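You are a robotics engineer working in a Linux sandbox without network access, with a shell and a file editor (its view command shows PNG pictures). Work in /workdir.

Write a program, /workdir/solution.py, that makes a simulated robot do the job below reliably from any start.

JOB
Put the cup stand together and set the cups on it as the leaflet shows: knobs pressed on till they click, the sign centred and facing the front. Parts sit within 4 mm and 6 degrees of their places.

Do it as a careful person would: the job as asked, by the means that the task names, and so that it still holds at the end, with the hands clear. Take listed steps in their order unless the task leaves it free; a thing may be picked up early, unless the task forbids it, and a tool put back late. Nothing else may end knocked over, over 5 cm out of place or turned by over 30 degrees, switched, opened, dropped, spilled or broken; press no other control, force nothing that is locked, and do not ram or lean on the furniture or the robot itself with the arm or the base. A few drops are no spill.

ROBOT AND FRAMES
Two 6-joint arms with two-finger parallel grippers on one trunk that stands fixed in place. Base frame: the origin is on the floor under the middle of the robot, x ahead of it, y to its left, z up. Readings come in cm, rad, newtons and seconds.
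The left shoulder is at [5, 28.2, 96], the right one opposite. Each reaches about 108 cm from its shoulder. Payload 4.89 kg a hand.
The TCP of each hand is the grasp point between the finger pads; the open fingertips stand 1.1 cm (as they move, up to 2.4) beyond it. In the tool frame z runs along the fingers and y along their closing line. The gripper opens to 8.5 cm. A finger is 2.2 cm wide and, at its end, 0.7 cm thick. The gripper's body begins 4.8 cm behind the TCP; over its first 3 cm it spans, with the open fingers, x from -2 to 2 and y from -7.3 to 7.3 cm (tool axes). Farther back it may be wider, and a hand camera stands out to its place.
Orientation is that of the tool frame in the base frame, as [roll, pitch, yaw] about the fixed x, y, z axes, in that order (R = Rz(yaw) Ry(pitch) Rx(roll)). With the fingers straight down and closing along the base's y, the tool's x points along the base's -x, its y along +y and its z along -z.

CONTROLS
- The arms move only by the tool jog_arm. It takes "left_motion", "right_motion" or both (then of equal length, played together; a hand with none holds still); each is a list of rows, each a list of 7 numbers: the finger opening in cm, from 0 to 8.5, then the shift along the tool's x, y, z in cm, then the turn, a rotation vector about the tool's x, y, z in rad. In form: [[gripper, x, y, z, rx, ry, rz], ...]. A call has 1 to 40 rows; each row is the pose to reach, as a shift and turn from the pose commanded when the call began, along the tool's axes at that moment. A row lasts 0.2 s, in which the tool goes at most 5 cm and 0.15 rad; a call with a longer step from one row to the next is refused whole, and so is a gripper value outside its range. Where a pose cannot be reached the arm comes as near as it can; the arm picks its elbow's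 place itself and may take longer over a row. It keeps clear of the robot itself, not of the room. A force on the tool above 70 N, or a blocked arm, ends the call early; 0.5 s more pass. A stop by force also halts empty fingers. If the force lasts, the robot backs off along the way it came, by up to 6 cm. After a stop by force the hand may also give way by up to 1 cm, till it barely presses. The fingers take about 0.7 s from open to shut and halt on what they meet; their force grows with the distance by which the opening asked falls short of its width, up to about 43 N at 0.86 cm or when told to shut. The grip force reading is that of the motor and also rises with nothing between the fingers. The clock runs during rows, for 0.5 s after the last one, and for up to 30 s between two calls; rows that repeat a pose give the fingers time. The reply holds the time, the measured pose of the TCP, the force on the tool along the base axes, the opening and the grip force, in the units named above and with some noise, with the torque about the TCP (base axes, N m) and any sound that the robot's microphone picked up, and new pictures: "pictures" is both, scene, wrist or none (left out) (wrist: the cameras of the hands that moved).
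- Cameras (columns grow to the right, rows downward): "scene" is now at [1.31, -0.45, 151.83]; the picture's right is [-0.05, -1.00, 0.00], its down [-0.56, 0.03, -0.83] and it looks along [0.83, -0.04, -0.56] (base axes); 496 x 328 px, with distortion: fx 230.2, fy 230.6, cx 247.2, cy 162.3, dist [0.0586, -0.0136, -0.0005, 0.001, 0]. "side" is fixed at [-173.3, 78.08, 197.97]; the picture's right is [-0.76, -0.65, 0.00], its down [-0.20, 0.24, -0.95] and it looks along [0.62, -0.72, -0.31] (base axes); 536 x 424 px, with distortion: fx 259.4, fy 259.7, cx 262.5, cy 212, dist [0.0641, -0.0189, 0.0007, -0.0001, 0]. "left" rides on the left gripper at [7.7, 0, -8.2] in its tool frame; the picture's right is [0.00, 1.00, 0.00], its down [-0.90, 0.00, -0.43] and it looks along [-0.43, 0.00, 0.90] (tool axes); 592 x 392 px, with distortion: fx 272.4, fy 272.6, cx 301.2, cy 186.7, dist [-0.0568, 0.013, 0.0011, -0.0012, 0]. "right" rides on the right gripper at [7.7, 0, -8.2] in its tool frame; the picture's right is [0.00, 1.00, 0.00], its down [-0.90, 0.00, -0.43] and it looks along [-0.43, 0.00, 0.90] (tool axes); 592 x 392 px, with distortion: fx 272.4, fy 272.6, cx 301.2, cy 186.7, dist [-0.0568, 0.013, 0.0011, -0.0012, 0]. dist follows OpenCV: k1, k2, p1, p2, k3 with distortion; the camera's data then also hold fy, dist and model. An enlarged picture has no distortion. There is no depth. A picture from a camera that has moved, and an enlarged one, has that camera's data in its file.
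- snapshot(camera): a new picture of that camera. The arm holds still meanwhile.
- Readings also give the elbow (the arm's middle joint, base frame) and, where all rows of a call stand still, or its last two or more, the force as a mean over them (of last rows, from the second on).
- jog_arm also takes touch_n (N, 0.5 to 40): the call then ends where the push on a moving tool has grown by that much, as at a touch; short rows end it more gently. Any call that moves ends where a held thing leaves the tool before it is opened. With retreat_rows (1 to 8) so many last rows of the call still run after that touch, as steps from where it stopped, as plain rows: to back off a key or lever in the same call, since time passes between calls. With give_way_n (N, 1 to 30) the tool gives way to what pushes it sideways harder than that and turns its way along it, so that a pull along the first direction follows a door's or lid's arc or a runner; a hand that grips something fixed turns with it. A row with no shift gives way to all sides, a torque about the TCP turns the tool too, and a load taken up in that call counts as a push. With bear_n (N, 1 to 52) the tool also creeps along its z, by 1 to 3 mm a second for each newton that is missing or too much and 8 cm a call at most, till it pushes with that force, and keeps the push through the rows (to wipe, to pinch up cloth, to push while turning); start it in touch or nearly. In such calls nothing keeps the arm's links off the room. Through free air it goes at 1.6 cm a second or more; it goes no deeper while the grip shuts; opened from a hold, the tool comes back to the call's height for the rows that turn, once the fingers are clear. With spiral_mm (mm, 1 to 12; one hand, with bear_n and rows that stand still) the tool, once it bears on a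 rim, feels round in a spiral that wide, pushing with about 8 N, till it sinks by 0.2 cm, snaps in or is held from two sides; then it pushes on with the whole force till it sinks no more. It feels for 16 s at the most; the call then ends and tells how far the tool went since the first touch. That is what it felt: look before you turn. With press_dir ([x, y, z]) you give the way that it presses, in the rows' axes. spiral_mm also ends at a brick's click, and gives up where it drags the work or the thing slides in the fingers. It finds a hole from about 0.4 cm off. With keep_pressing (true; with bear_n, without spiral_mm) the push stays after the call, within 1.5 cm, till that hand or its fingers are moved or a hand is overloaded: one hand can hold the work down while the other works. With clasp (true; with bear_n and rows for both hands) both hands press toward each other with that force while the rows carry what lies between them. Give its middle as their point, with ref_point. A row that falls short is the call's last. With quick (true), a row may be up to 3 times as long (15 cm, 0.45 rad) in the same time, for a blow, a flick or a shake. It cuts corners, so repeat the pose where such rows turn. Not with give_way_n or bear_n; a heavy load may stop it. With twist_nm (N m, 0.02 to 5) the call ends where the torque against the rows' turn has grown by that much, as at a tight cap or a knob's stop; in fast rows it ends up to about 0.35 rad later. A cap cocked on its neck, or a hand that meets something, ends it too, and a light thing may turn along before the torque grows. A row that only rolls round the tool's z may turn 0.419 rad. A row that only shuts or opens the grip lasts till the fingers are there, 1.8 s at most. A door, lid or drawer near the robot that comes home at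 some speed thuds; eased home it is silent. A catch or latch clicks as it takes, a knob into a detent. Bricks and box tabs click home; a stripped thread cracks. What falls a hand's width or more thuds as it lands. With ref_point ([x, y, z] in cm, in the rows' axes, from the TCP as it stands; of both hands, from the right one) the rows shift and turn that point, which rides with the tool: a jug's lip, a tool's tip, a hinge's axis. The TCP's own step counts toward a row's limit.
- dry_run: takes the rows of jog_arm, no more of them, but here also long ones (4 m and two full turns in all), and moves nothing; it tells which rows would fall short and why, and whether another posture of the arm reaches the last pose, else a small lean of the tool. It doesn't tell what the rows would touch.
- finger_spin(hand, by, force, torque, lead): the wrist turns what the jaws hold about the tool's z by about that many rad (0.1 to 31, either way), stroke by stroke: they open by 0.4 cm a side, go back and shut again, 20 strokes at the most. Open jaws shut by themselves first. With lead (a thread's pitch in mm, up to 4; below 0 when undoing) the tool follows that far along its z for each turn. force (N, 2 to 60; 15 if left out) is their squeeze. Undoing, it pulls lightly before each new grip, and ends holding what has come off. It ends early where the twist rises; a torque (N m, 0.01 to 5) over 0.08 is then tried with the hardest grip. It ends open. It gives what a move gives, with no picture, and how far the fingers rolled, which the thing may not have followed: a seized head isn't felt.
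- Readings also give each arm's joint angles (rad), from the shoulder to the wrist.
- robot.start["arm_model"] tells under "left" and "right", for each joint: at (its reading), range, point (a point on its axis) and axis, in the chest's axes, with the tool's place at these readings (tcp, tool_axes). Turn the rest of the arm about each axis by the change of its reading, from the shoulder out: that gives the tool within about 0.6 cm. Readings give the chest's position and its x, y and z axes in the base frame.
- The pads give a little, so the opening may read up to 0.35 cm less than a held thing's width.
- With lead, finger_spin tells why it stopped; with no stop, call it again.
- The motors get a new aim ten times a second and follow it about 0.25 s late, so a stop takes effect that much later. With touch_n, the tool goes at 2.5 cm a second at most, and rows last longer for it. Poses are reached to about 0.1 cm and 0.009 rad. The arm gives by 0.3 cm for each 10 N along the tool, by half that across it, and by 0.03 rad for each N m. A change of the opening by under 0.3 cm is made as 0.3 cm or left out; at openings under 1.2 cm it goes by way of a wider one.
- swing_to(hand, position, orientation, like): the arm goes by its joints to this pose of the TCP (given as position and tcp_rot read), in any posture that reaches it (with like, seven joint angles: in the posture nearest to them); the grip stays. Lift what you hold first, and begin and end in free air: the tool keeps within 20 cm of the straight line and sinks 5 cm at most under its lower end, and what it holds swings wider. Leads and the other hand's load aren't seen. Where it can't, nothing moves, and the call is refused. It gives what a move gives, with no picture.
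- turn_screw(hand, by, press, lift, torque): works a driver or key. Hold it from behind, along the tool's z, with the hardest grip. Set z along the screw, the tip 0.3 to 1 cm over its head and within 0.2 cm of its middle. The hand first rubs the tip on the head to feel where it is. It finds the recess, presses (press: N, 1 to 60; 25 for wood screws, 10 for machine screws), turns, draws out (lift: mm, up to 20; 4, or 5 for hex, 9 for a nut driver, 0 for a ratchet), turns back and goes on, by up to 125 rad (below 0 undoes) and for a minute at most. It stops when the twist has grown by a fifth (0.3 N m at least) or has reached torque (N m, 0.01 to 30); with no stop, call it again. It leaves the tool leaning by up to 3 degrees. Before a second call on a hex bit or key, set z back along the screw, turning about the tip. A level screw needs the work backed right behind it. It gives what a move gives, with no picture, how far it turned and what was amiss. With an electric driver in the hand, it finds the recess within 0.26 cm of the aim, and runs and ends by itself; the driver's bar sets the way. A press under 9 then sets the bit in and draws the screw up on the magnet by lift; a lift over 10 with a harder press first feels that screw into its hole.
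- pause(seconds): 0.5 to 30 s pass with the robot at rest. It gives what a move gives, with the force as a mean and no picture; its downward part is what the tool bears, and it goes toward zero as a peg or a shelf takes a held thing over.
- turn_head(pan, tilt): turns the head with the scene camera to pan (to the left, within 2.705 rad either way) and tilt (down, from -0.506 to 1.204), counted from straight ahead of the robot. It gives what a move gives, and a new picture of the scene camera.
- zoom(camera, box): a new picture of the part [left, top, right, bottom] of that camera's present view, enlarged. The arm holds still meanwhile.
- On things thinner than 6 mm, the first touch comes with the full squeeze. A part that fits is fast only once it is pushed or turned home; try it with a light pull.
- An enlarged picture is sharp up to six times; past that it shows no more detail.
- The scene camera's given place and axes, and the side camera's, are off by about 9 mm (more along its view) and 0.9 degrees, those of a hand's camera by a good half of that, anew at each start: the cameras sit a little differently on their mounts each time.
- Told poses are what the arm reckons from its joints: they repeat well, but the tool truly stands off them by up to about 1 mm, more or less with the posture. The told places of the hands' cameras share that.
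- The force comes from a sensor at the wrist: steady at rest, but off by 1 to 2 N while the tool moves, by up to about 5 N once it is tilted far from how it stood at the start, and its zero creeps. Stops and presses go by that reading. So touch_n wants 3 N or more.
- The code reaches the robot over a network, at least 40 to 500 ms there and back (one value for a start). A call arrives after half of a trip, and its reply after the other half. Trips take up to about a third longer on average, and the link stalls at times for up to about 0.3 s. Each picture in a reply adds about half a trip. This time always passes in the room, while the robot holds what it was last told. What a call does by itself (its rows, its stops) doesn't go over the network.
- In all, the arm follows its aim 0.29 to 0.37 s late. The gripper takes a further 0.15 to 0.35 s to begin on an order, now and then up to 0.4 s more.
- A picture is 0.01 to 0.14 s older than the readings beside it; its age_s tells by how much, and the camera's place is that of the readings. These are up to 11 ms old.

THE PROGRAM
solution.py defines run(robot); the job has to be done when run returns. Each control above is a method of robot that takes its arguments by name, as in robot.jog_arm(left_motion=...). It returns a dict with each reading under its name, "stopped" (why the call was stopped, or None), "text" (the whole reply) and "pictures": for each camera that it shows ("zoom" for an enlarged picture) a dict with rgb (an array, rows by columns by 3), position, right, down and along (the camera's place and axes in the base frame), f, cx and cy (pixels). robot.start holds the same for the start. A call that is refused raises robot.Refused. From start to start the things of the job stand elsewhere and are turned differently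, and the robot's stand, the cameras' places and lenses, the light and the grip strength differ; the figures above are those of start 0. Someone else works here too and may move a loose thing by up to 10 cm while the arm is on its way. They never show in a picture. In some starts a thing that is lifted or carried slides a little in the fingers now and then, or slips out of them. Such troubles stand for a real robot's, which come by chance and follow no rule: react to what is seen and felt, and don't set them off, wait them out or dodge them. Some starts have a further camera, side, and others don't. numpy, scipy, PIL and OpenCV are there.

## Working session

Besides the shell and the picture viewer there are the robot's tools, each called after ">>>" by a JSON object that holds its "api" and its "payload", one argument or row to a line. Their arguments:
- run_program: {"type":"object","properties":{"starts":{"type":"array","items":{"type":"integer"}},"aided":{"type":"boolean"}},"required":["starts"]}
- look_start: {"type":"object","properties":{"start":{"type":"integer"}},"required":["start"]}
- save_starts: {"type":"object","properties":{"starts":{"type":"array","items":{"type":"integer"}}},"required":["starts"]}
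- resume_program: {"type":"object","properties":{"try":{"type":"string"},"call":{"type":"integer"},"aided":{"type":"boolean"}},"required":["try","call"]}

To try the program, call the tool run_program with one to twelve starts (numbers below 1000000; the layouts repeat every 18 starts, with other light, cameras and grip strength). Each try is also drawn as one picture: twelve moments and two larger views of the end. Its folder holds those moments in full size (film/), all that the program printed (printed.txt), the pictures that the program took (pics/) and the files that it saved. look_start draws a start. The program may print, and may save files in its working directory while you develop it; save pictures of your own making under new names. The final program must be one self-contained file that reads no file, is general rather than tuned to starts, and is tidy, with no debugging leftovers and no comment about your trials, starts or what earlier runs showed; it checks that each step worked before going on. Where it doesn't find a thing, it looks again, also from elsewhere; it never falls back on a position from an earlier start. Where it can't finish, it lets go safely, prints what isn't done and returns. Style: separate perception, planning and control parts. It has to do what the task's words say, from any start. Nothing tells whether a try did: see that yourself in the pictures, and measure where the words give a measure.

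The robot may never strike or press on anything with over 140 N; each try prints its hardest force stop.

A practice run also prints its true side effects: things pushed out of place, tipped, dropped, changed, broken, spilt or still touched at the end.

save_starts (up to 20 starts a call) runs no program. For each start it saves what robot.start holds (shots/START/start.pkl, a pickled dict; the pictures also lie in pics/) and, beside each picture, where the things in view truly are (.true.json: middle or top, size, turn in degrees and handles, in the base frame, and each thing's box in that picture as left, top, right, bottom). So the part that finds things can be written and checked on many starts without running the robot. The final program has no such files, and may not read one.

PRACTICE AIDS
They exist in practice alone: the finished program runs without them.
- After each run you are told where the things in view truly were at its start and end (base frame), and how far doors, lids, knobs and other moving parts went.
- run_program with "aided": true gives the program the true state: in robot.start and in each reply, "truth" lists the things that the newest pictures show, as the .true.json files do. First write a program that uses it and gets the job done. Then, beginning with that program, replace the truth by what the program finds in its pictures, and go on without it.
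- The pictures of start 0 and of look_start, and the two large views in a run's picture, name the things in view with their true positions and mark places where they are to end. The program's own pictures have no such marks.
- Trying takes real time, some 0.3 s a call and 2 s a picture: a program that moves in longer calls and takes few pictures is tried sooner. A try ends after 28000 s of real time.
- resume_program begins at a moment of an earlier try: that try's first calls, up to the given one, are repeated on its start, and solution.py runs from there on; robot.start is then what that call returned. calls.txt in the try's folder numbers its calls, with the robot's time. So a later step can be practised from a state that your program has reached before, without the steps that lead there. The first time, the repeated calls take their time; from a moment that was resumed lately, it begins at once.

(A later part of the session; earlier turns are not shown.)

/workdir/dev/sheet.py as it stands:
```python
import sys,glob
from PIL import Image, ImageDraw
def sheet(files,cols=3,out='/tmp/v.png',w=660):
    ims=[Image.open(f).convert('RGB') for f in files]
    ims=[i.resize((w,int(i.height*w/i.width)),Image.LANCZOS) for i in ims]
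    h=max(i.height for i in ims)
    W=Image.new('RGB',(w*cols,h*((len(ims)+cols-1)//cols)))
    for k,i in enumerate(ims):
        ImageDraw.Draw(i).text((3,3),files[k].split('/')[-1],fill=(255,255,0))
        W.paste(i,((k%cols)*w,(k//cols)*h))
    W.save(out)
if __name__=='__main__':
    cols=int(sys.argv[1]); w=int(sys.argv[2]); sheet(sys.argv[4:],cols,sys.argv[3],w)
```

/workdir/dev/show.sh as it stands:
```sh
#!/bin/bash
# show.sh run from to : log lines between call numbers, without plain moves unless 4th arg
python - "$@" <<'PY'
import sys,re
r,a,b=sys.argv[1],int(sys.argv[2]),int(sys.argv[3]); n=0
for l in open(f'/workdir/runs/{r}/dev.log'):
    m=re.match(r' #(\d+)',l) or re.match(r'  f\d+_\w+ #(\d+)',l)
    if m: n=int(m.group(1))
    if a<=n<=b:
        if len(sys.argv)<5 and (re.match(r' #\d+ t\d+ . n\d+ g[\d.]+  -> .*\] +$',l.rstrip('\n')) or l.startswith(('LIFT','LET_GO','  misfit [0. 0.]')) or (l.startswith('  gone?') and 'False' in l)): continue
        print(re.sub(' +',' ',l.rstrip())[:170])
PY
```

View /tmp/s.png

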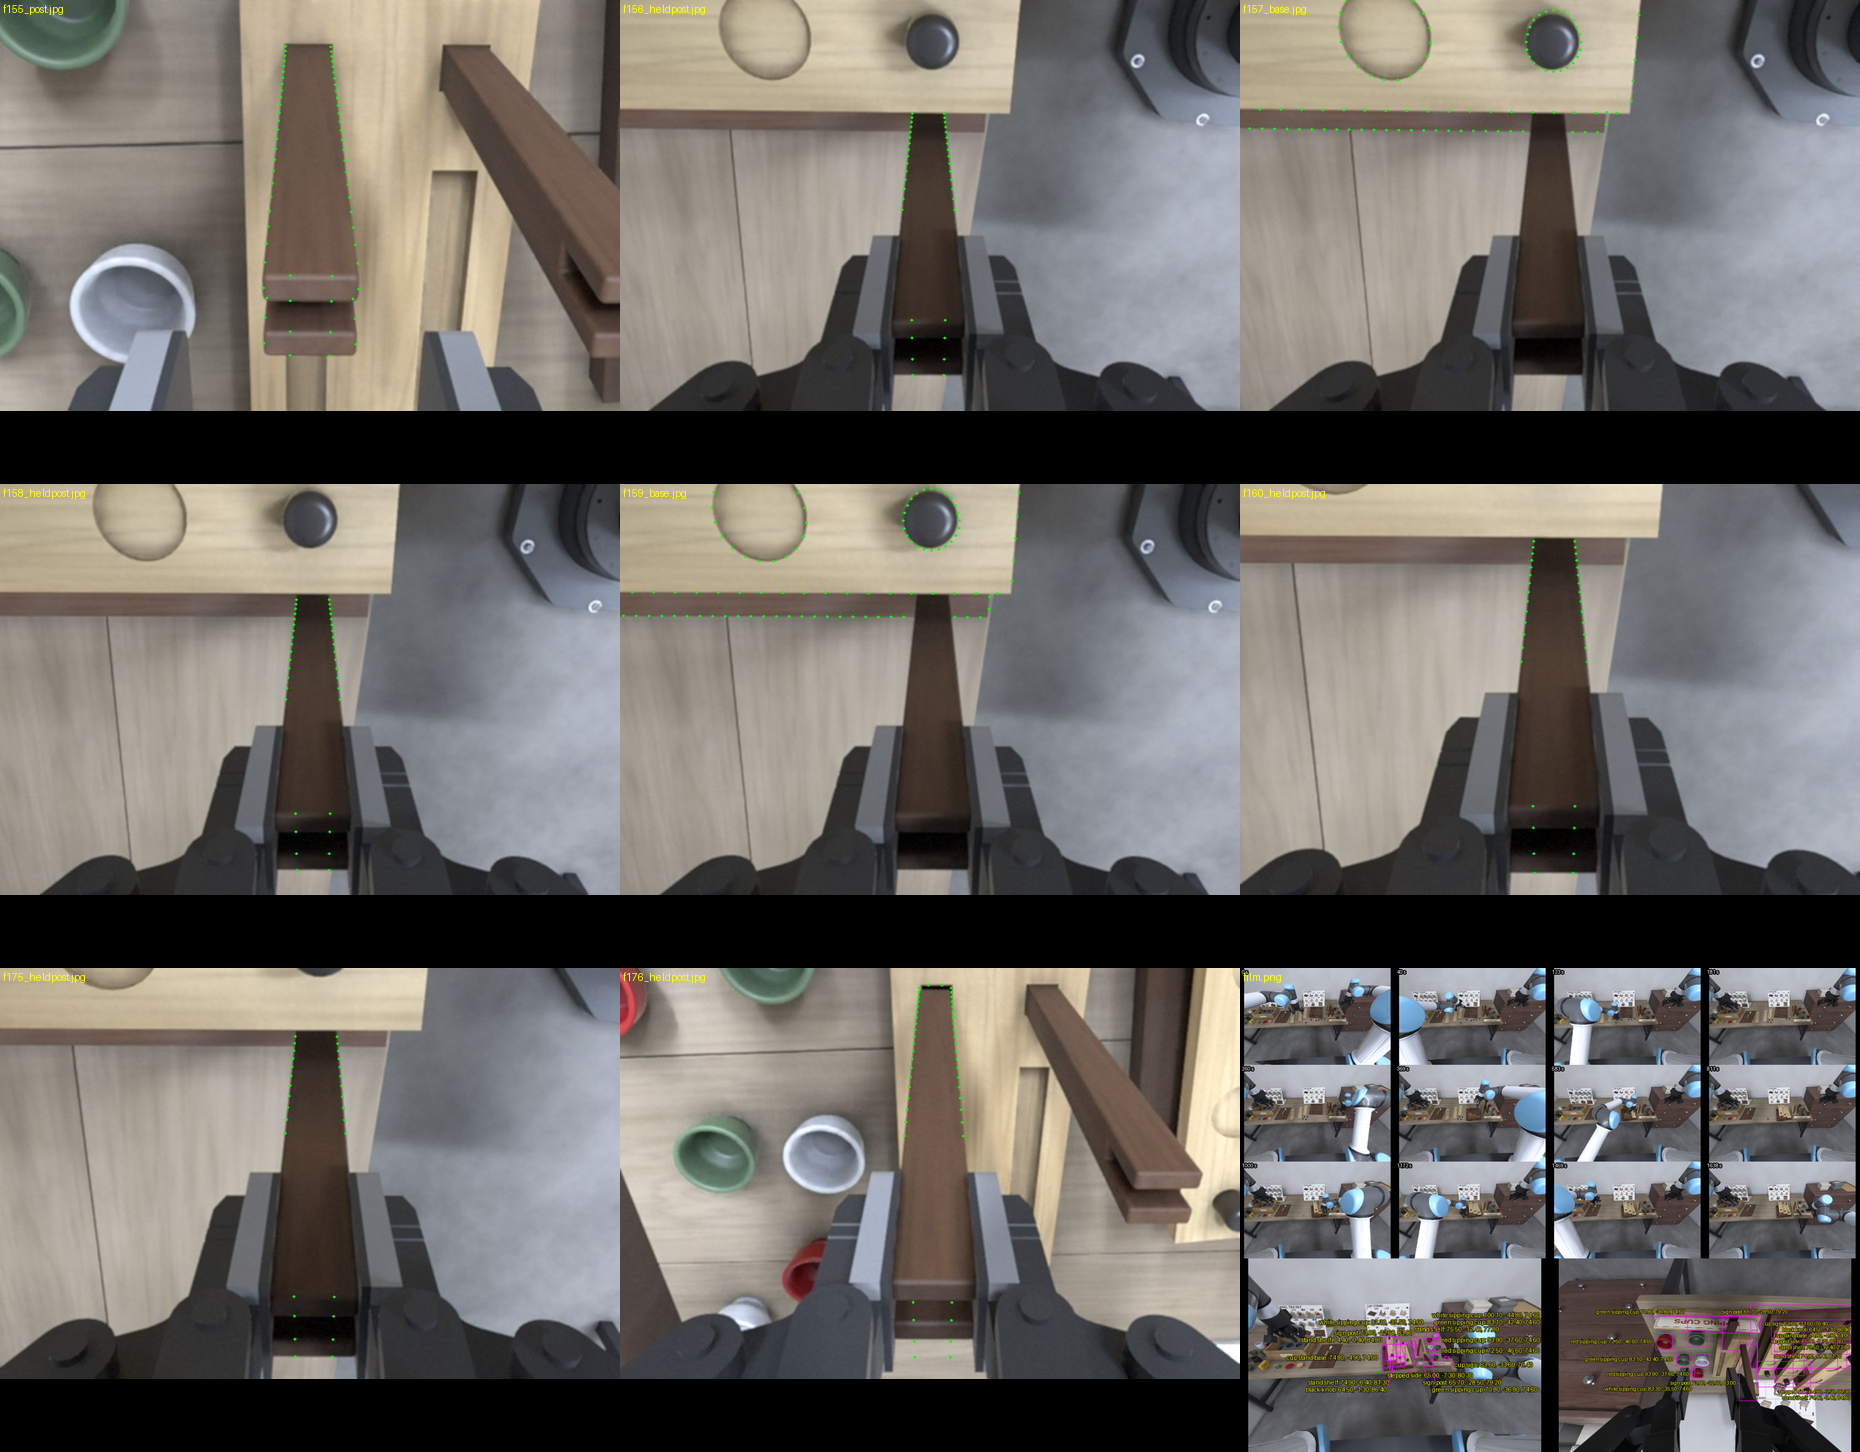

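```bash
cd /workdir/runs; for s in side shelf knob post sign cup; do echo "== $s $(cat 018*/dev.log | grep -c "SEATED $s")  spirals: $(python - $s <<'E'
import sys,glob,re
s=sys.argv[1];o=[]
for f in sorted(glob.glob('018*/dev.log')):
    sp=False
    for l in open(f):
        if l.startswith('INSERT'): sp=False
        if 'spiral_mm' in l: sp=True
        if l.startswith('  SEATED '+s) and (sp or 'False' in l): o.append(f[9:12]+('s' if sp else '')+('+' if 'True' in l else '-'))
print(*o)
E
)"; done; cd ../dev; grep -n "SETBACK" ../runs/018_start115/dev.log; cat ../runs/018_start115/printed.txt
```

```text
== side 28  spirals: 117s+ 117s+ 119- 125s+ 128-
== shelf 33  spirals: 117s+ 119s+ 126s+
== knob 66  spirals: 
== post 30  spirals: 115s- 117s- 117s- 117s- 117s- 119s- 119s- 119s+ 120s+ 125s- 125s- 125s- 125s+
== sign 12  spirals: 115- 125-
== cup 60  spirals: 
541:SETBACK the sign found no seat
604:SETBACK the sign found no seat
677:SETBACK the sign found no seat
687:SETBACK the sign cannot be set down
816:SETBACK the white cup is not where it was
calls 652 real 1723 setbacks ['#345 retry post', '#391 the sign found no seat', '#426 the sign found no seat', '#461 retry sign', '#467 the sign found no seat', '#474 the sign cannot be set down', '#551 the white cup is not where it was']
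```

```bash
cd /workdir/dev; ./show.sh 018_start115 378 480 all | grep -v "^ f[0-9]*_\(cup\|rack\)\|gone\|g[1-8]\.. ->"
```

```text
 #379 t931 r n7 g2.2 {'touch_n': 12.5} -> [ 71.91 -38.37 82.29] op 2.21 F [0.4, 0.5, 1.0]
 f088_sign #380 sup 0.97/0.97 n 31 d [-0.04 0.21 0. 0. 0. -0.06] OK
 #382 t935 r n7 g2.2 {'touch_n': 5.0} -> [ 72.07 -38.33 77.74] op 2.21 F [0.8, 1.4, 0.5]
 #383 t936 r n1 g0.0 -> [ 72.06 -38.34 77.73] op 0.48 F [0.9, 1.5, 0.7]
LIFT
 #384 t938 r n7 g0.0 -> [ 72.11 -38.32 80.52] op 0.48 F [-0.1, 0.3, 0.0]
 #385 t946 r n31 g0.0 -> [ 88.49 -10.49 97.93] op 0.48 F [-0.2, 0.6, 0.3]
LINE_UP sign [ 0. 9.7 17.15]
 f089_heldsign #386 sup 1.00/1.00 n 19 d [ 0.04 -0.03 0.6 -0.19 -4.57 0.13] OK
 f090_base #386 sup 0.86/0.81 n 343 d [-0.04 -0.01 0. 0. 0. -0.03] OK
 #387 t949 r n13 g0.0 -> [ 88.53 -10.2 98.51] op 0.48 F [0.3, 0.9, -0.3]
 f091_heldsign #388 sup 1.00/1.00 n 19 d [ 0. -0. 0.01 -0.08 -0. 0.06] OK
 f092_base #388 sup 0.90/0.87 n 351 d [-0.02 0.03 0. 0. 0. 0.01] OK
 #389 t951 r n2 g0.0 -> [ 88.54 -10.21 98.49] op 0.48 F [0.1, 0.8, -0.4]
INSERT sign [ 0. 9.7 17.15]
 #390 t953 r n3 g0.0 {'touch_n': 10.0} -> [ 88.47 -10.27 97.62] op 0.48 F [0.2, 0.4, 0.1]
 #391 t958 r n23 g0.0 {'touch_n': 5.0} -> [ 88.52 -10.19 94.48] op 0.48 F [0.4, 0.6, 4.0]
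SETBACK the sign found no seat
LAY_DOWN
 #392 t959 r n1 g0.0 -> [ 88.52 -10.18 94.47] op 0.48 F [0.2, 0.7, 4.0]
 #393 t961 r n4 g0.0 -> [ 88.46 -10.19 97.22] op 0.48 F [0.3, 1.5, 0.1]
PUT_DOWN [ 72.14 -36.22 73.6 ]
 #394 t966 r n23 g0.0 -> [ 72.17 -38.24 96.53] op 0.48 F [-0.3, 1.0, 0.0]
 #395 t973 r n8 g0.0 {'touch_n': 12.5} -> [ 72.09 -38.15 81.15] op 0.48 F [0.3, 1.7, 0.4]
 f093_heldsign #396 sup 1.00/1.00 n 19 d [ 0. -0.01 0.01 -0.12 -0.02 -0.04] OK
 #397 t975 r n2 g0.0 -> [ 72.06 -38.15 81.28] op 0.48 F [0.4, 1.3, 0.6]
 #398 t978 r n17 g0.0 {'touch_n': 5.0} -> [ 72.06 -38.17 78.92] op 0.48 F [0.3, 1.1, 1.1] stopped in row 15 (right hand): TOUCH
LAY_DOWN
LOOK_AGAIN
 f094_base #410 sup 0.92/0.89 n 2670 d [ 0.09 -0.16 0. 0. 0. 0.12] OK
 f096_signholder #410 sup 0.67/0.59 n 300 d [ 0.07 -0.1 0. 0. 0. 0.44] OK
SEARCH
 face 0.3243388831615448
 things 23 missing [] empty 7
FILL sign [ 0. 9.7 17.15]
BRING sign right cost 4.5 grip [ 2.09 -0. 4.18] tilt 0.15 sign [ 0. 9.7 17.15]
TAKE sign right cost 4.5 grip [ 2.09 -0. 4.18] tilt 0.15
 #414 t1021 r n4 g2.2 {'touch_n': 12.5} -> [ 72.03 -38.35 82.32] op 2.21 F [-0.3, 0.9, 0.4]
 f103_sign #415 sup 1.00/1.00 n 31 d [-0.03 0.15 0. 0. 0. -0.27] OK
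 #417 t1025 r n6 g2.2 {'touch_n': 5.0} -> [ 72.13 -38.35 77.77] op 2.21 F [-0.9, 1.3, 0.1]
 #418 t1026 r n1 g0.0 -> [ 72.12 -38.35 77.76] op 0.48 F [-1.2, 1.4, 0.2]
LIFT
 #419 t1028 r n7 g0.0 -> [ 72.18 -38.37 80.59] op 0.48 F [-0.3, 1.0, -0.1]
 #420 t1035 r n31 g0.0 -> [ 88.49 -10.46 97.82] op 0.48 F [-0.4, 1.2, 0.9]
LINE_UP sign [ 0. 9.7 17.15]
 f104_heldsign #421 sup 1.00/1.00 n 17 d [ 0.04 -0.03 0.6 -0.19 -5.04 0.07] OK
 f105_base #421 sup 0.87/0.83 n 346 d [-0.07 0.15 0. 0. 0. -0.07] OK
 #422 t1040 r n13 g0.0 -> [ 88.52 -10.26 98.55] op 0.48 F [-0.4, 0.8, -0.4]
 f106_heldsign #423 sup 1.00/1.00 n 19 d [ 0. -0.01 0.01 -0.08 -0. 0.06] OK
 f107_base #423 sup 0.89/0.86 n 351 d [ 0.02 0.01 0. 0. 0. -0.05] OK
 #424 t1041 r n2 g0.0 -> [ 88.55 -10.15 98.44] op 0.48 F [-0.4, 0.7, -0.5]
INSERT sign [ 0. 9.7 17.15]
 #425 t1043 r n3 g0.0 {'touch_n': 10.0} -> [ 88.39 -10.27 97.66] op 0.48 F [-0.7, 1.6, -0.4]
 #426 t1048 r n23 g0.0 {'touch_n': 5.0} -> [ 88.59 -10.22 94.52] op 0.48 F [-0.8, 1.3, 4.0]
SETBACK the sign found no seat
LAY_DOWN
 #427 t1049 r n1 g0.0 -> [ 88.59 -10.22 94.5 ] op 0.48 F [-0.5, 1.3, 4.1]
 #428 t1051 r n4 g0.0 -> [ 88.55 -10.21 97.2 ] op 0.48 F [0.4, 0.8, -0.1]
PUT_DOWN [ 72.19 -36.25 73.6 ]
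 #429 t1056 r n23 g0.0 -> [ 71.99 -38.13 96.17] op 0.48 F [0.2, 1.3, -0.4]
 #430 t1063 r n8 g0.0 {'touch_n': 12.5} -> [ 72.14 -38.14 81.17] op 0.48 F [-0.4, 0.5, -0.2]
 f108_heldsign #431 sup 1.00/1.00 n 19 d [-0. -0.13 -0.01 0.13 0.01 -0.01] OK
 #432 t1064 r n2 g0.0 -> [ 71.94 -38.23 81.22] op 0.48 F [0.0, 0.9, -0.4]
 #433 t1068 r n17 g0.0 {'touch_n': 5.0} -> [ 72.05 -38.19 78.94] op 0.48 F [0.1, 0.0, 0.7] stopped in row 15 (right hand): TOUCH
LAY_DOWN
LOOK_AGAIN
 f109_base #445 sup 0.92/0.89 n 2678 d [ 0.06 -0.16 0. 0. 0. 0.12] OK
 f111_signholder #445 sup 0.72/0.68 n 300 d [-0.03 -0.11 0. 0. 0. 0.98] OK
SEARCH
 face 0.3309585452079773
 things 23 missing [] empty 7
FILL sign [ 0. 9.7 17.15]
BRING sign right cost 4.5 grip [ 2.09 -0. 4.18] tilt 0.15 sign [ 0. 9.7 17.15]
TAKE sign right cost 4.5 grip [ 2.09 -0. 4.18] tilt 0.15
 #449 t1111 r n4 g2.2 {'touch_n': 12.5} -> [ 72.13 -38.31 82.31] op 2.21 F [-0.4, 1.0, 0.6]
 f118_sign #450 sup 1.00/1.00 n 31 d [ 0.07 0.21 0. 0. 0. -1.06] OK
 #452 t1114 r n7 g2.2 {'touch_n': 5.0} -> [ 72.27 -38.42 77.83] op 2.21 F [-0.4, 0.9, 0.3]
 #453 t1116 r n1 g0.0 -> [ 72.26 -38.42 77.81] op 0.48 F [-0.7, 0.5, 0.6]
LIFT
 #454 t1118 r n7 g0.0 -> [ 72.25 -38.36 80.54] op 0.48 F [0.2, 0.9, -0.2]
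 #455 t1125 r n31 g0.0 -> [ 88.45 -10.31 97.69] op 0.48 F [0.4, 1.5, 0.2]
LINE_UP sign [ 0. 9.7 17.15]
 f119_heldsign #456 sup 0.95/0.94 n 19 d [-0.01 -0.02 -0.02 0.2 0.04 -0. ] OK
 f120_base #456 sup 0.90/0.86 n 315 d [-0.05 0.17 0. 0. 0. -0.11] OK
 #457 t1127 r n2 g0.0 -> [ 88.54 -10.45 97.92] op 0.48 F [-0.1, 0.5, -0.1]
INSERT sign [ 0. 9.7 17.15]
 #458 t1128 r n3 g0.0 {'touch_n': 10.0} -> [ 88.54 -10.34 96.95] op 0.48 F [0.2, 1.4, 0.3]
 #459 t1134 r n23 g0.0 {'touch_n': 5.0} -> [ 88.6 -10.34 94.41] op 0.48 F [-0.7, 0.6, 1.1] stopped in row 22 (right hand): TOUCH
 f121_heldsign #460 sup 1.00/1.00 n 17 d [ 0.02 0. 0.64 -0.23 -6.88 0.07] OK
 #461 t1137 r n10 g0.0 -> [ 88.59 -10.37 97.84] op 0.48 F [-0.6, 0.0, 0.3]
 SEATED sign right False 4 [-0.01 0.06 3.54] toolx [ 0.99 -0. -0.15] bias [0.12 0.01]
LINE_UP sign [ 0. 9.7 17.15]
 f122_heldsign #462 sup 1.00/1.00 n 18 d [ 0. -0. 0.01 -0.09 -0. 0.03] OK
 f123_base #462 sup 0.87/0.83 n 346 d [ 0.01 -0.01 0. 0. 0. 0.01] OK
 #463 t1142 r n17 g0.0 -> [ 88.47 -10.31 98.52] op 0.48 F [-0.5, 0.7, -0.8]
 f124_heldsign #464 sup 1.00/1.00 n 19 d [ 0. -0.04 0. -0.03 0. 0.04] OK
 f125_base #464 sup 0.90/0.88 n 346 d [-0.04 0.01 0. 0. 0. -0.01] OK
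 #465 t1143 r n2 g0.0 -> [ 88.48 -10.31 98.52] op 0.48 F [-0.5, 0.8, -0.6]
INSERT sign [ 0. 9.7 17.15]
 #466 t1145 r n3 g0.0 {'touch_n': 10.0} -> [ 88.51 -10.22 97.68] op 0.48 F [-0.3, 0.9, -0.3]
 #467 t1150 r n23 g0.0 {'touch_n': 5.0} -> [ 88.5 -10.21 94.41] op 0.48 F [0.3, 0.6, 4.0]
SETBACK the sign found no seat
LAY_DOWN
 #468 t1151 r n1 g0.0 -> [ 88.5 -10.2 94.4] op 0.48 F [0.3, 0.4, 4.0]
 #469 t1153 r n4 g0.0 -> [ 88.43 -10.18 97.21] op 0.48 F [-0.3, 1.4, 0.3]
PUT_DOWN [ 72.3 -36.29 73.6 ]
 #470 t1158 r n23 g0.0 -> [ 72.18 -38.18 96.25] op 0.48 F [0.3, 0.9, 0.2]
 #471 t1165 r n8 g0.0 {'touch_n': 12.5} -> [ 72.24 -38.14 81.22] op 0.48 F [0.0, 1.2, -0.4]
 f126_heldsign #472 sup 1.00/1.00 n 19 d [-0. -0.13 -0.01 0.21 0.02 -0.06] OK
 #473 t1167 r n2 g0.0 -> [ 72.06 -38.14 81.22] op 0.48 F [0.1, 0.8, -0.6]
 #474 t1170 r n17 g0.0 {'touch_n': 5.0} -> [ 72.03 -38.22 79.3 ] op 0.48 F [0.0, 1.5, 1.0] stopped in row 13 (right hand): TOUCH
SETBACK the sign cannot be set down
LAY_DOWN
 #475 t1171 r n7 g0.0 {'touch_n': 5.0} -> [ 72.03 -38.14 79.28] op 0.48 F [-0.1, 0.7, 1.4] stopped in row 3 (right hand): TOUCH
LOOK_AGAIN
```

```bash
cd /workdir/dev; R=/workdir/runs/018_start115; python sheet.py 3 620 /tmp/s.png $R/f088*.jpg $R/f089*.jpg $R/f091*.jpg $R/f093*.jpg $R/f119*.jpg $R/f121*.jpg
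```

```text
(no output)
```

View /tmp/s.png

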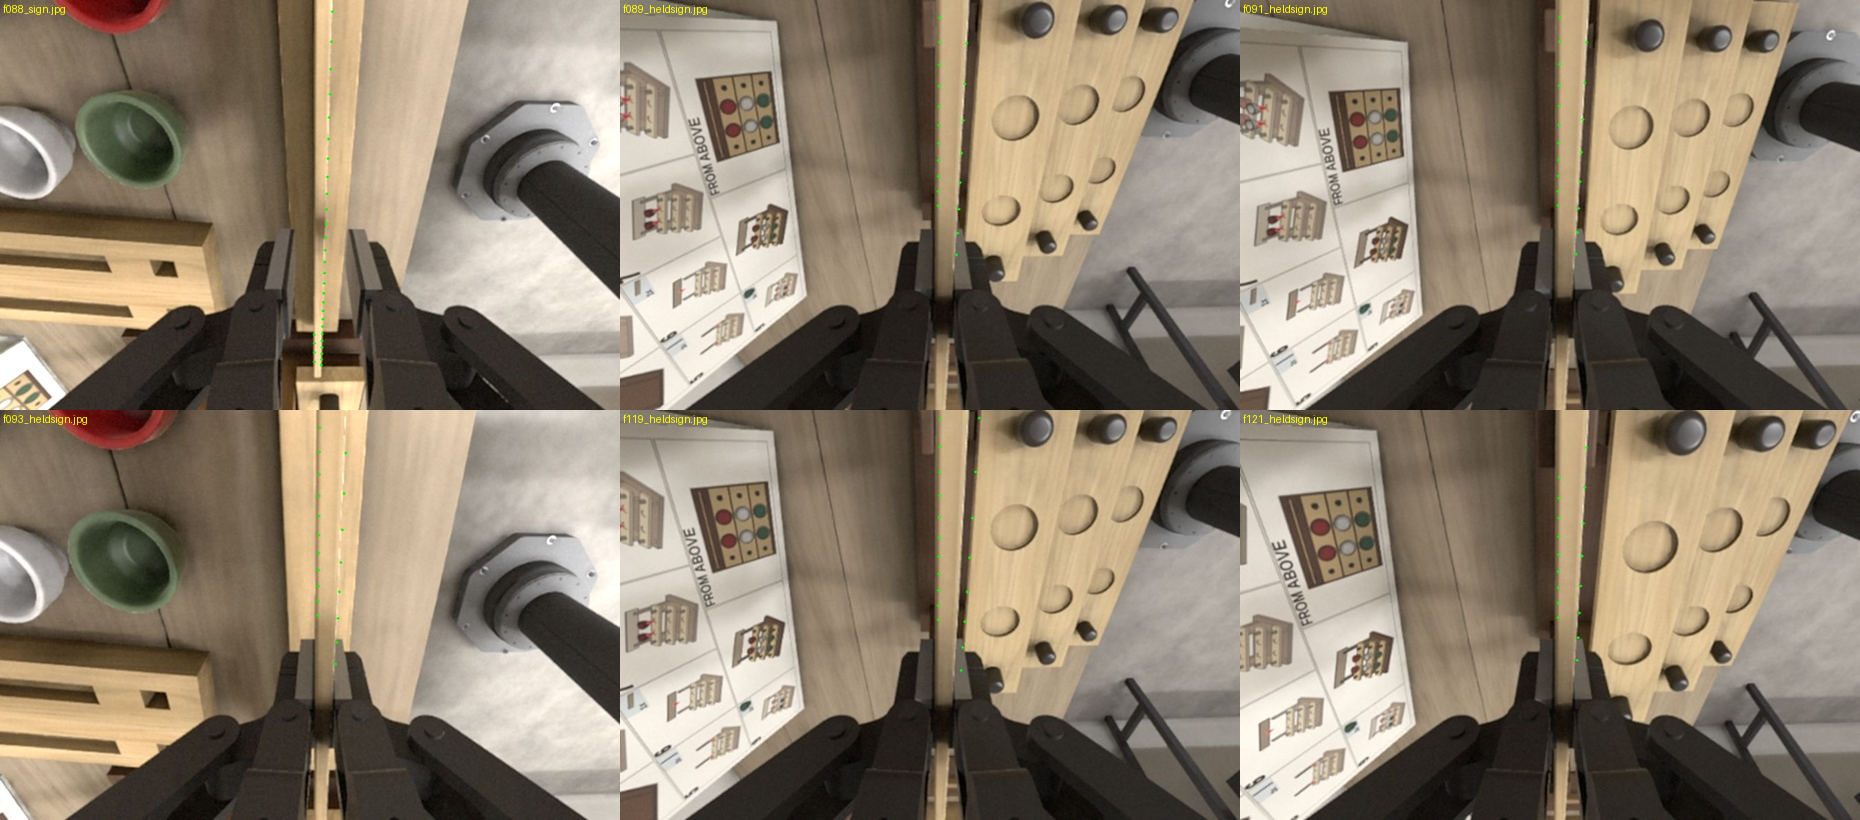

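```bash
cd /workdir; cat > solution.py <<'E'
import numpy as np
np.set_printoptions(precision=3,suppress=True,linewidth=200)
def run(robot):
    f=open('o.txt','w')
    def j(rows,**k):
        r=robot.jog_arm(left_motion=[[8.5,*x] for x in rows],pictures='none',**k)
        print(np.array(rows[-1][:3]),r['left_position'],r['left_tcp_rot'],r['left_wrist_force'],r['left_wrist_torque'],{k:v for k,v in r.items() if 'mean' in k},file=f); return r
    j([[0,0,-3,0,0,0]]*3)
    for k in range(3): r=j([[0,0,0,0,0,0]]*3)
    print(r['text'],file=f)
    for k in range(8): r=j([[0,0,.15,0,0,0]]*3)
    print(r['text'],file=f)
    for k in range(3):
        j([[.15,0,-.6,0,0,0]]*2); j([[0,0,.1*i,0,0,0] for i in range(1,7)],touch_n=5)
    for k in range(3):
        j([[0,0,-.6,0,0,0]]*2); j([[0,0,.1*i,0,0,0] for i in range(1,7)],touch_n=5)
    for k in range(3): j([[0,0,0,0,0,0]])
    for k in range(3): r=robot.pause(seconds=.5); print(r['left_position'],r['left_wrist_force'],r['left_wrist_torque'],file=f)
    print(r['text'],file=f)
E
```

```text
(no output)
```

>>> {"api": "run_program", "payload": {
  "starts": [0]
}}

```text
start 0: the program ran to its end; ended at 42 s after 30 calls; force stops 0; side effects: none; picture: runs/019_start0/film.png
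truly, at the start (base frame, cm): cup stand base middle [84.8, -2.9, 74.0], turned -96.0 degrees; stepped side middle [87.8, -22.4, 80.6], turned -86.0 degrees; sign post middle [74.8, -23.3, 83.0], turned -86.0 degrees; stepped side middle [88.2, -28.0, 80.6], turned -86.0 degrees; sign post middle [75.3, -28.9, 83.0], turned -86.0 degrees; stand shelf middle [77.2, 17.2, 73.6], turned -1.0 degrees; green sipping cup middle [72.4, -36.8, 74.6], turned -6.0 degrees; green sipping cup middle [84.0, -46.9, 74.6], turned -179.0 degrees; stand shelf middle [81.9, 27.3, 73.6], turned -4.0 degrees; white sipping cup middle [82.4, -36.5, 74.6], turned -169.0 degrees; white sipping cup middle [100.6, -43.1, 74.6], turned -2.0 degrees; stand shelf middle [75.7, 37.9, 73.6], turned -10.0 degrees; red sipping cup middle [92.7, -36.1, 74.6], turned -179.0 degrees; red sipping cup middle [75.5, -45.8, 74.6], turned 163.0 degrees; cup sign middle [64.4, -35.0, 76.3], turned -85.0 degrees; black knob middle [63.3, 6.9, 74.0], turned -104.0 degrees
truly, at the end (base frame, cm): cup stand base middle [84.8, -2.9, 74.0], turned -96.0 degrees; stepped side middle [87.8, -22.4, 80.6], turned -86.0 degrees; sign post middle [74.8, -23.3, 83.0], turned -86.0 degrees; stepped side middle [88.2, -28.0, 80.6], turned -86.0 degrees; sign post middle [75.3, -28.9, 83.0], turned -86.0 degrees; stand shelf middle [77.2, 17.2, 73.6], turned -1.0 degrees; green sipping cup middle [72.4, -36.8, 74.6], turned -6.0 degrees; green sipping cup middle [84.0, -46.9, 74.6], turned -179.0 degrees; stand shelf middle [81.9, 27.3, 73.6], turned -4.0 degrees; white sipping cup middle [82.4, -36.5, 74.6], turned -169.0 degrees; white sipping cup middle [100.6, -43.1, 74.6], turned -2.0 degrees; stand shelf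 middle [75.7, 37.9, 73.6], turned -10.0 degrees; red sipping cup middle [92.7, -36.1, 74.6], turned -179.0 degrees; red sipping cup middle [75.5, -45.8, 74.6], turned 163.0 degrees; cup sign middle [64.4, -35.0, 76.3], turned -85.0 degrees; black knob middle [63.3, 6.9, 74.0], turned -104.0 degrees
```

```bash
cat /workdir/runs/019_start0/o.txt | cut -c1-700
```

```text
[ 0  0 -3] [64.99, 24.27, 103.92] [-3.142, 0.0, -3.141] [0.3, 0.9, -0.4] [-0.13, 0.03, -0.01] {'left_mean force': [-0.08, 0.48, 0.07], 'right_mean force': [-0.02, 0.03, -0.02]}
[0 0 0] [64.99, 24.27, 103.92] [-3.142, 0.0, -3.141] [0.1, 0.6, -0.1] [-0.1, 0.02, -0.02] {'left_mean force': [0.18, 0.6, -0.28], 'right_mean force': [-0.04, 0.03, -0.02]}
[0 0 0] [64.99, 24.27, 103.92] [-3.142, 0.0, -3.141] [0.1, 0.4, -0.1] [-0.06, 0.02, -0.01] {'left_mean force': [0.16, 0.59, -0.26], 'right_mean force': [-0.06, 0.02, -0.05]}
[0 0 0] [64.99, 24.27, 103.92] [-3.142, 0.0, -3.141] [0.2, 0.7, -0.3] [-0.1, 0.02, -0.01] {'left_mean force': [0.16, 0.61, -0.22], 'right_mean force': [-0.03, 0.02, -0.07]}
t: 5.6
left_position: [64.99, 24.27, 103.92]
left_tcp_rot: [-3.142, 0.0, -3.141]
left_wrist_force: [0.2, 0.7, -0.3]
left_mean force: [0.16, 0.61, -0.22]
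left_wrist_torque: [-0.1, 0.02, -0.01]
left_opening: 8.51
left_grasp_force: 0.2
left_joint angles: [0.073, 0.284, 0.0, 1.51, 1.794, 1.571, 0.073]
left_elbow: [17.83, 40.39, 136.8]
right_position: [55.26, -39.3, 103.01]
right_tcp_rot: [-3.141, 0.0, -3.142]
right_wrist_force: [-0.1, 0.1, 0.0]
right_mean force: [-0.03, 0.02, -0.07]
right_wrist_torque: [0.0, -0.01, 0.01]
right_opening: 8.51
right_grasp_force: 0.0
right_joint angles: [-0.22, -0.002, 0.0, 1.862, 1.861, 1.571, -0.22]
right_elbow: [6.1, -41.3, 138.49]
left joints allow a turn about the tool's z of: [3.142, -2.967]
chest position: [0.01, -0.01, 95.99]
chest axes: [[1.0, 0.0, 0.0], [0.0, 1.0, 0.0], [0.0, 0.0, 1.0]]
head pan, tilt: [-0.045, 0.593]
[0.   0.   0.15] [64.99, 24.26, 103.78] [-3.142, 0.0, -3.141] [-0.1, 0.4, -0.1] [-0.06, -0.02, 0.0] {'left_mean force': [0.05, 0.46, -0.18], 'right_mean force': [-0.01, 0.01, -0.08]}
[0.   0.   0.15] [64.98, 24.25, 103.65] [-3.142, 0.0, -3.141] [-0.1, 0.2, -0.2] [-0.04, -0.02, -0.01] {'left_mean force': [-0.07, 0.26, -0.13], 'right_mean force': [-0.01, 0.03, -0.07]}
[0.   0.   0.15] [64.99, 24.27, 103.45] [-3.142, 0.0, -3.141] [-0.3, 0.5, -0.1] [-0.08, -0.04, 0.0] {'left_mean force': [-0.18, 0.54, 0.07], 'right_mean force': [-0.03, 0.01, -0.05]}
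[0.   0.   0.15] [64.99, 24.27, 103.36] [-3.142, 0.0, -3.141] [-0.2, 0.2, -0.1] [-0.05, -0.03, 0.01] {'left_mean force': [-0.13, 0.41, 0.03], 'right_mean force': [-0.01, 0.05, -0.06]}
[0.   0.   0.15] [65.01, 24.27, 103.16] [-3.142, 0.0, -3.141] [-0.4, 0.2, 0.2] [-0.03, -0.05, 0.02] {'left_mean force': [-0.3, 0.13, 0.32], 'right_mean force': [-0.01, 0.03, -0.07]}
[0.   0.   0.15] [64.99, 24.24, 103.07] [-3.142, 0.0, -3.141] [0.0, 0.3, 0.1] [-0.05, 0.01, 0.01] {'left_mean force': [0.05, 0.2, 0.16], 'right_mean force': [-0.04, 0.06, -0.07]}
[0.   0.   0.15] [65.01, 24.26, 102.83] [-3.142, 0.0, -3.141] [-0.3, 0.2, -0.1] [-0.04, -0.05, 0.0] {'left_mean force': [-0.18, 0.23, 0.02], 'right_mean force': [-0.04, 0.06, -0.06]}
[0.   0.   0.15] [64.99, 24.24, 102.72] [-3.142, 0.0, -3.141] [-0.1, 0.2, 0.0] [-0.04, -0.02, 0.0] {'left_mean force': [-0.2, 0.3, -0.06], 'right_mean force': [-0.05, 0.04, -0.05]}
t: 16.7
left_position: [64.99, 24.24, 102.72]
left_tcp_rot: [-3.142, 0.0, -3.141]
left_wrist_force: [-0.1, 0.2, 0.0]
left_mean force: [-0.2, 0.3, -0.06]
left_wrist_torque: [-0.04, -0.02, 0.0]
left_opening: 8.51
left_grasp_force: 0.0
left_joint angles: [0.073, 0.29, 0.0, 1.532, 1.822, 1.571, 0.073]
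left_elbow: [18.1, 40.4, 136.69]
right_position: [55.26, -39.3, 103.01]
right_tcp_rot: [-3.141, 0.0, -3.142]
right_wrist_force: [0.0, 0.0, 0.1]
right_mean force: [-0.05, 0.04, -0.05]
right_wrist_torque: [0.02, -0.01, 0.0]
right_opening: 8.51
right_grasp_force: 0.0
right_joint angles: [-0.22, -0.002, 0.0, 1.862, 1.862, 1.571, -0.22]
right_elbow: [6.1, -41.3, 138.49]
left joints allow a turn about the tool's z of: [3.142, -2.967]
chest position: [0.01, -0.01, 95.99]
chest axes: [[1.0, 0.0, 0.0], [0.0, 1.0, 0.0], [0.0, 0.0, 1.0]]
head pan, tilt: [-0.045, 0.593]
[ 0.15  0.   -0.6 ] [64.88, 24.27, 103.32] [-3.142, 0.0, -3.141] [-0.2, 0.0, -0.4] [-0.01, -0.03, -0.01] {}
[0.  0.  0.6] [64.86, 24.26, 102.7] [-3.142, 0.0, -3.141] [0.1, 0.3, 0.2] [-0.05, 0.01, 0.0] {}
[ 0.15  0.   -0.6 ] [64.68, 24.25, 103.28] [-3.142, 0.0, -3.141] [0.4, -0.4, -0.3] [0.05, 0.05, -0.01] {}
[0.  0.  0.6] [64.67, 24.23, 102.74] [-3.142, 0.0, -3.141] [0.2, -0.1, 0.3] [0.01, 0.04, 0.0] {}
[ 0.15  0.   -0.6 ] [64.54, 24.26, 103.33] [-3.142, 0.0, -3.141] [0.3, 0.0, -0.2] [-0.01, 0.03, -0.01] {}
[0.  0.  0.6] [64.55, 24.26, 102.71] [-3.142, 0.0, -3.141] [0.1, 0.1, 0.0] [-0.02, 0.01, 0.01] {}
[ 0.   0.  -0.6] [64.54, 24.26, 103.34] [-3.142, 0.0, -3.141] [0.1, 0.0, -0.5] [-0.01, 0.02, -0.01] {}
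[0.  0.  0.6] [64.56, 24.23, 102.71] [-3.142, 0.0, -3.141] [0.1, -0.1, 0.1] [0.03, 0.02, 0.0] {}
[ 0.   0.  -0.6] [64.54, 24.25, 103.33] [-3.142, 0.0, -3.141] [0.1, 0.4, -0.4] [-0.05, 0.01, 0.0] {}
[0.  0.  0.6] [64.56, 24.24, 102.71] [-3.142, 0.0, -3.141] [0.0, 0.0, 0.4] [0.01, 0.0, -0.01] {}
[ 0.   0.  -0.6] [64.56, 24.23, 103.34] [-3.142, 0.0, -3.141] [-0.2, 0.0, 0.1] [-0.02, -0.03, -0.01] {}
[0.  0.  0.6] [64.56, 24.22, 102.73] [-3.142, 0.0, -3.141] [0.0, 0.4, 0.4] [-0.05, 0.0, 0.01] {}
[0 0 0] [64.56, 24.23, 102.73] [-3.142, 0.0, -3.141] [-0.2, 0.5, 0.6] [-0.06, -0.04, 0.01] {'left_mean force': [-0.03, 0.37, 0.53], 'right_mean force': [-0.11, -0.03, -0.02]}
[0 0 0] [64.56, 24.22, 102.73] [-3.142, 0.0, -3.141] [-0.1, 0.3, 0.7] [-0.05, 0.0, 0.01] {'left_mean force': [0.05, 0.39, 0.55], 'right_mean force': [-0.12, -0.06, -0.01]}
[0 0 0] [64.56, 24.22, 102.73] [-3.142, 0.0, -3.141] [0.0, 0.4, 0.7] [-0.04, 0.0, 0.01] {'left_mean force': [0.04, 0.37, 0.51], 'right_mean force': [-0.14, -0.02, 0.0]}
[64.56, 24.22, 102.73] [0.1, 0.5, 0.5] [-0.07, 0.01, 0.01]
[64.56, 24.23, 102.73] [0.1, 0.4, 0.8] [-0.05, 0.02, 0.01]
[64.56, 24.22, 102.73] [0.4, 0.3, 0.8] [-0.05, 0.04, 0.01]
t: 42.1
left_position: [64.56, 24.22, 102.73]
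left_tcp_rot: [-3.142, 0.0, -3.141]
left_wrist_force: [0.4, 0.3, 0.8]
left_mean force: [0.04, 0.33, 0.56]
left_wrist_torque: [-0.05, 0.04, 0.01]
left_opening: 8.51
left_grasp_force: 0.2
left_joint angles: [0.073, 0.281, 0.0, 1.545, 1.826, 1.571, 0.073]
left_elbow: [17.68, 40.43, 136.81]
right_position: [55.26, -39.3, 103.01]
right_tcp_rot: [-3.141, 0.0, -3.142]
right_wrist_force: [0.0, 0.0, -0.1]
right_mean force: [-0.11, 0.0, 0.02]
right_wrist_torque: [0.01, 0.0, 0.0]
right_opening: 8.51
right_grasp_force: 0.1
right_joint angles: [-0.22, -0.002, 0.0, 1.862, 1.861, 1.571, -0.22]
right_elbow: [6.1, -41.3, 138.49]
chest position: [0.01, -0.01, 95.99]
chest axes: [[1.0, 0.0, 0.0], [0.0, 1.0, 0.0], [0.0, 0.0, 1.0]]
head pan, tilt: [-0.045, 0.593]
```

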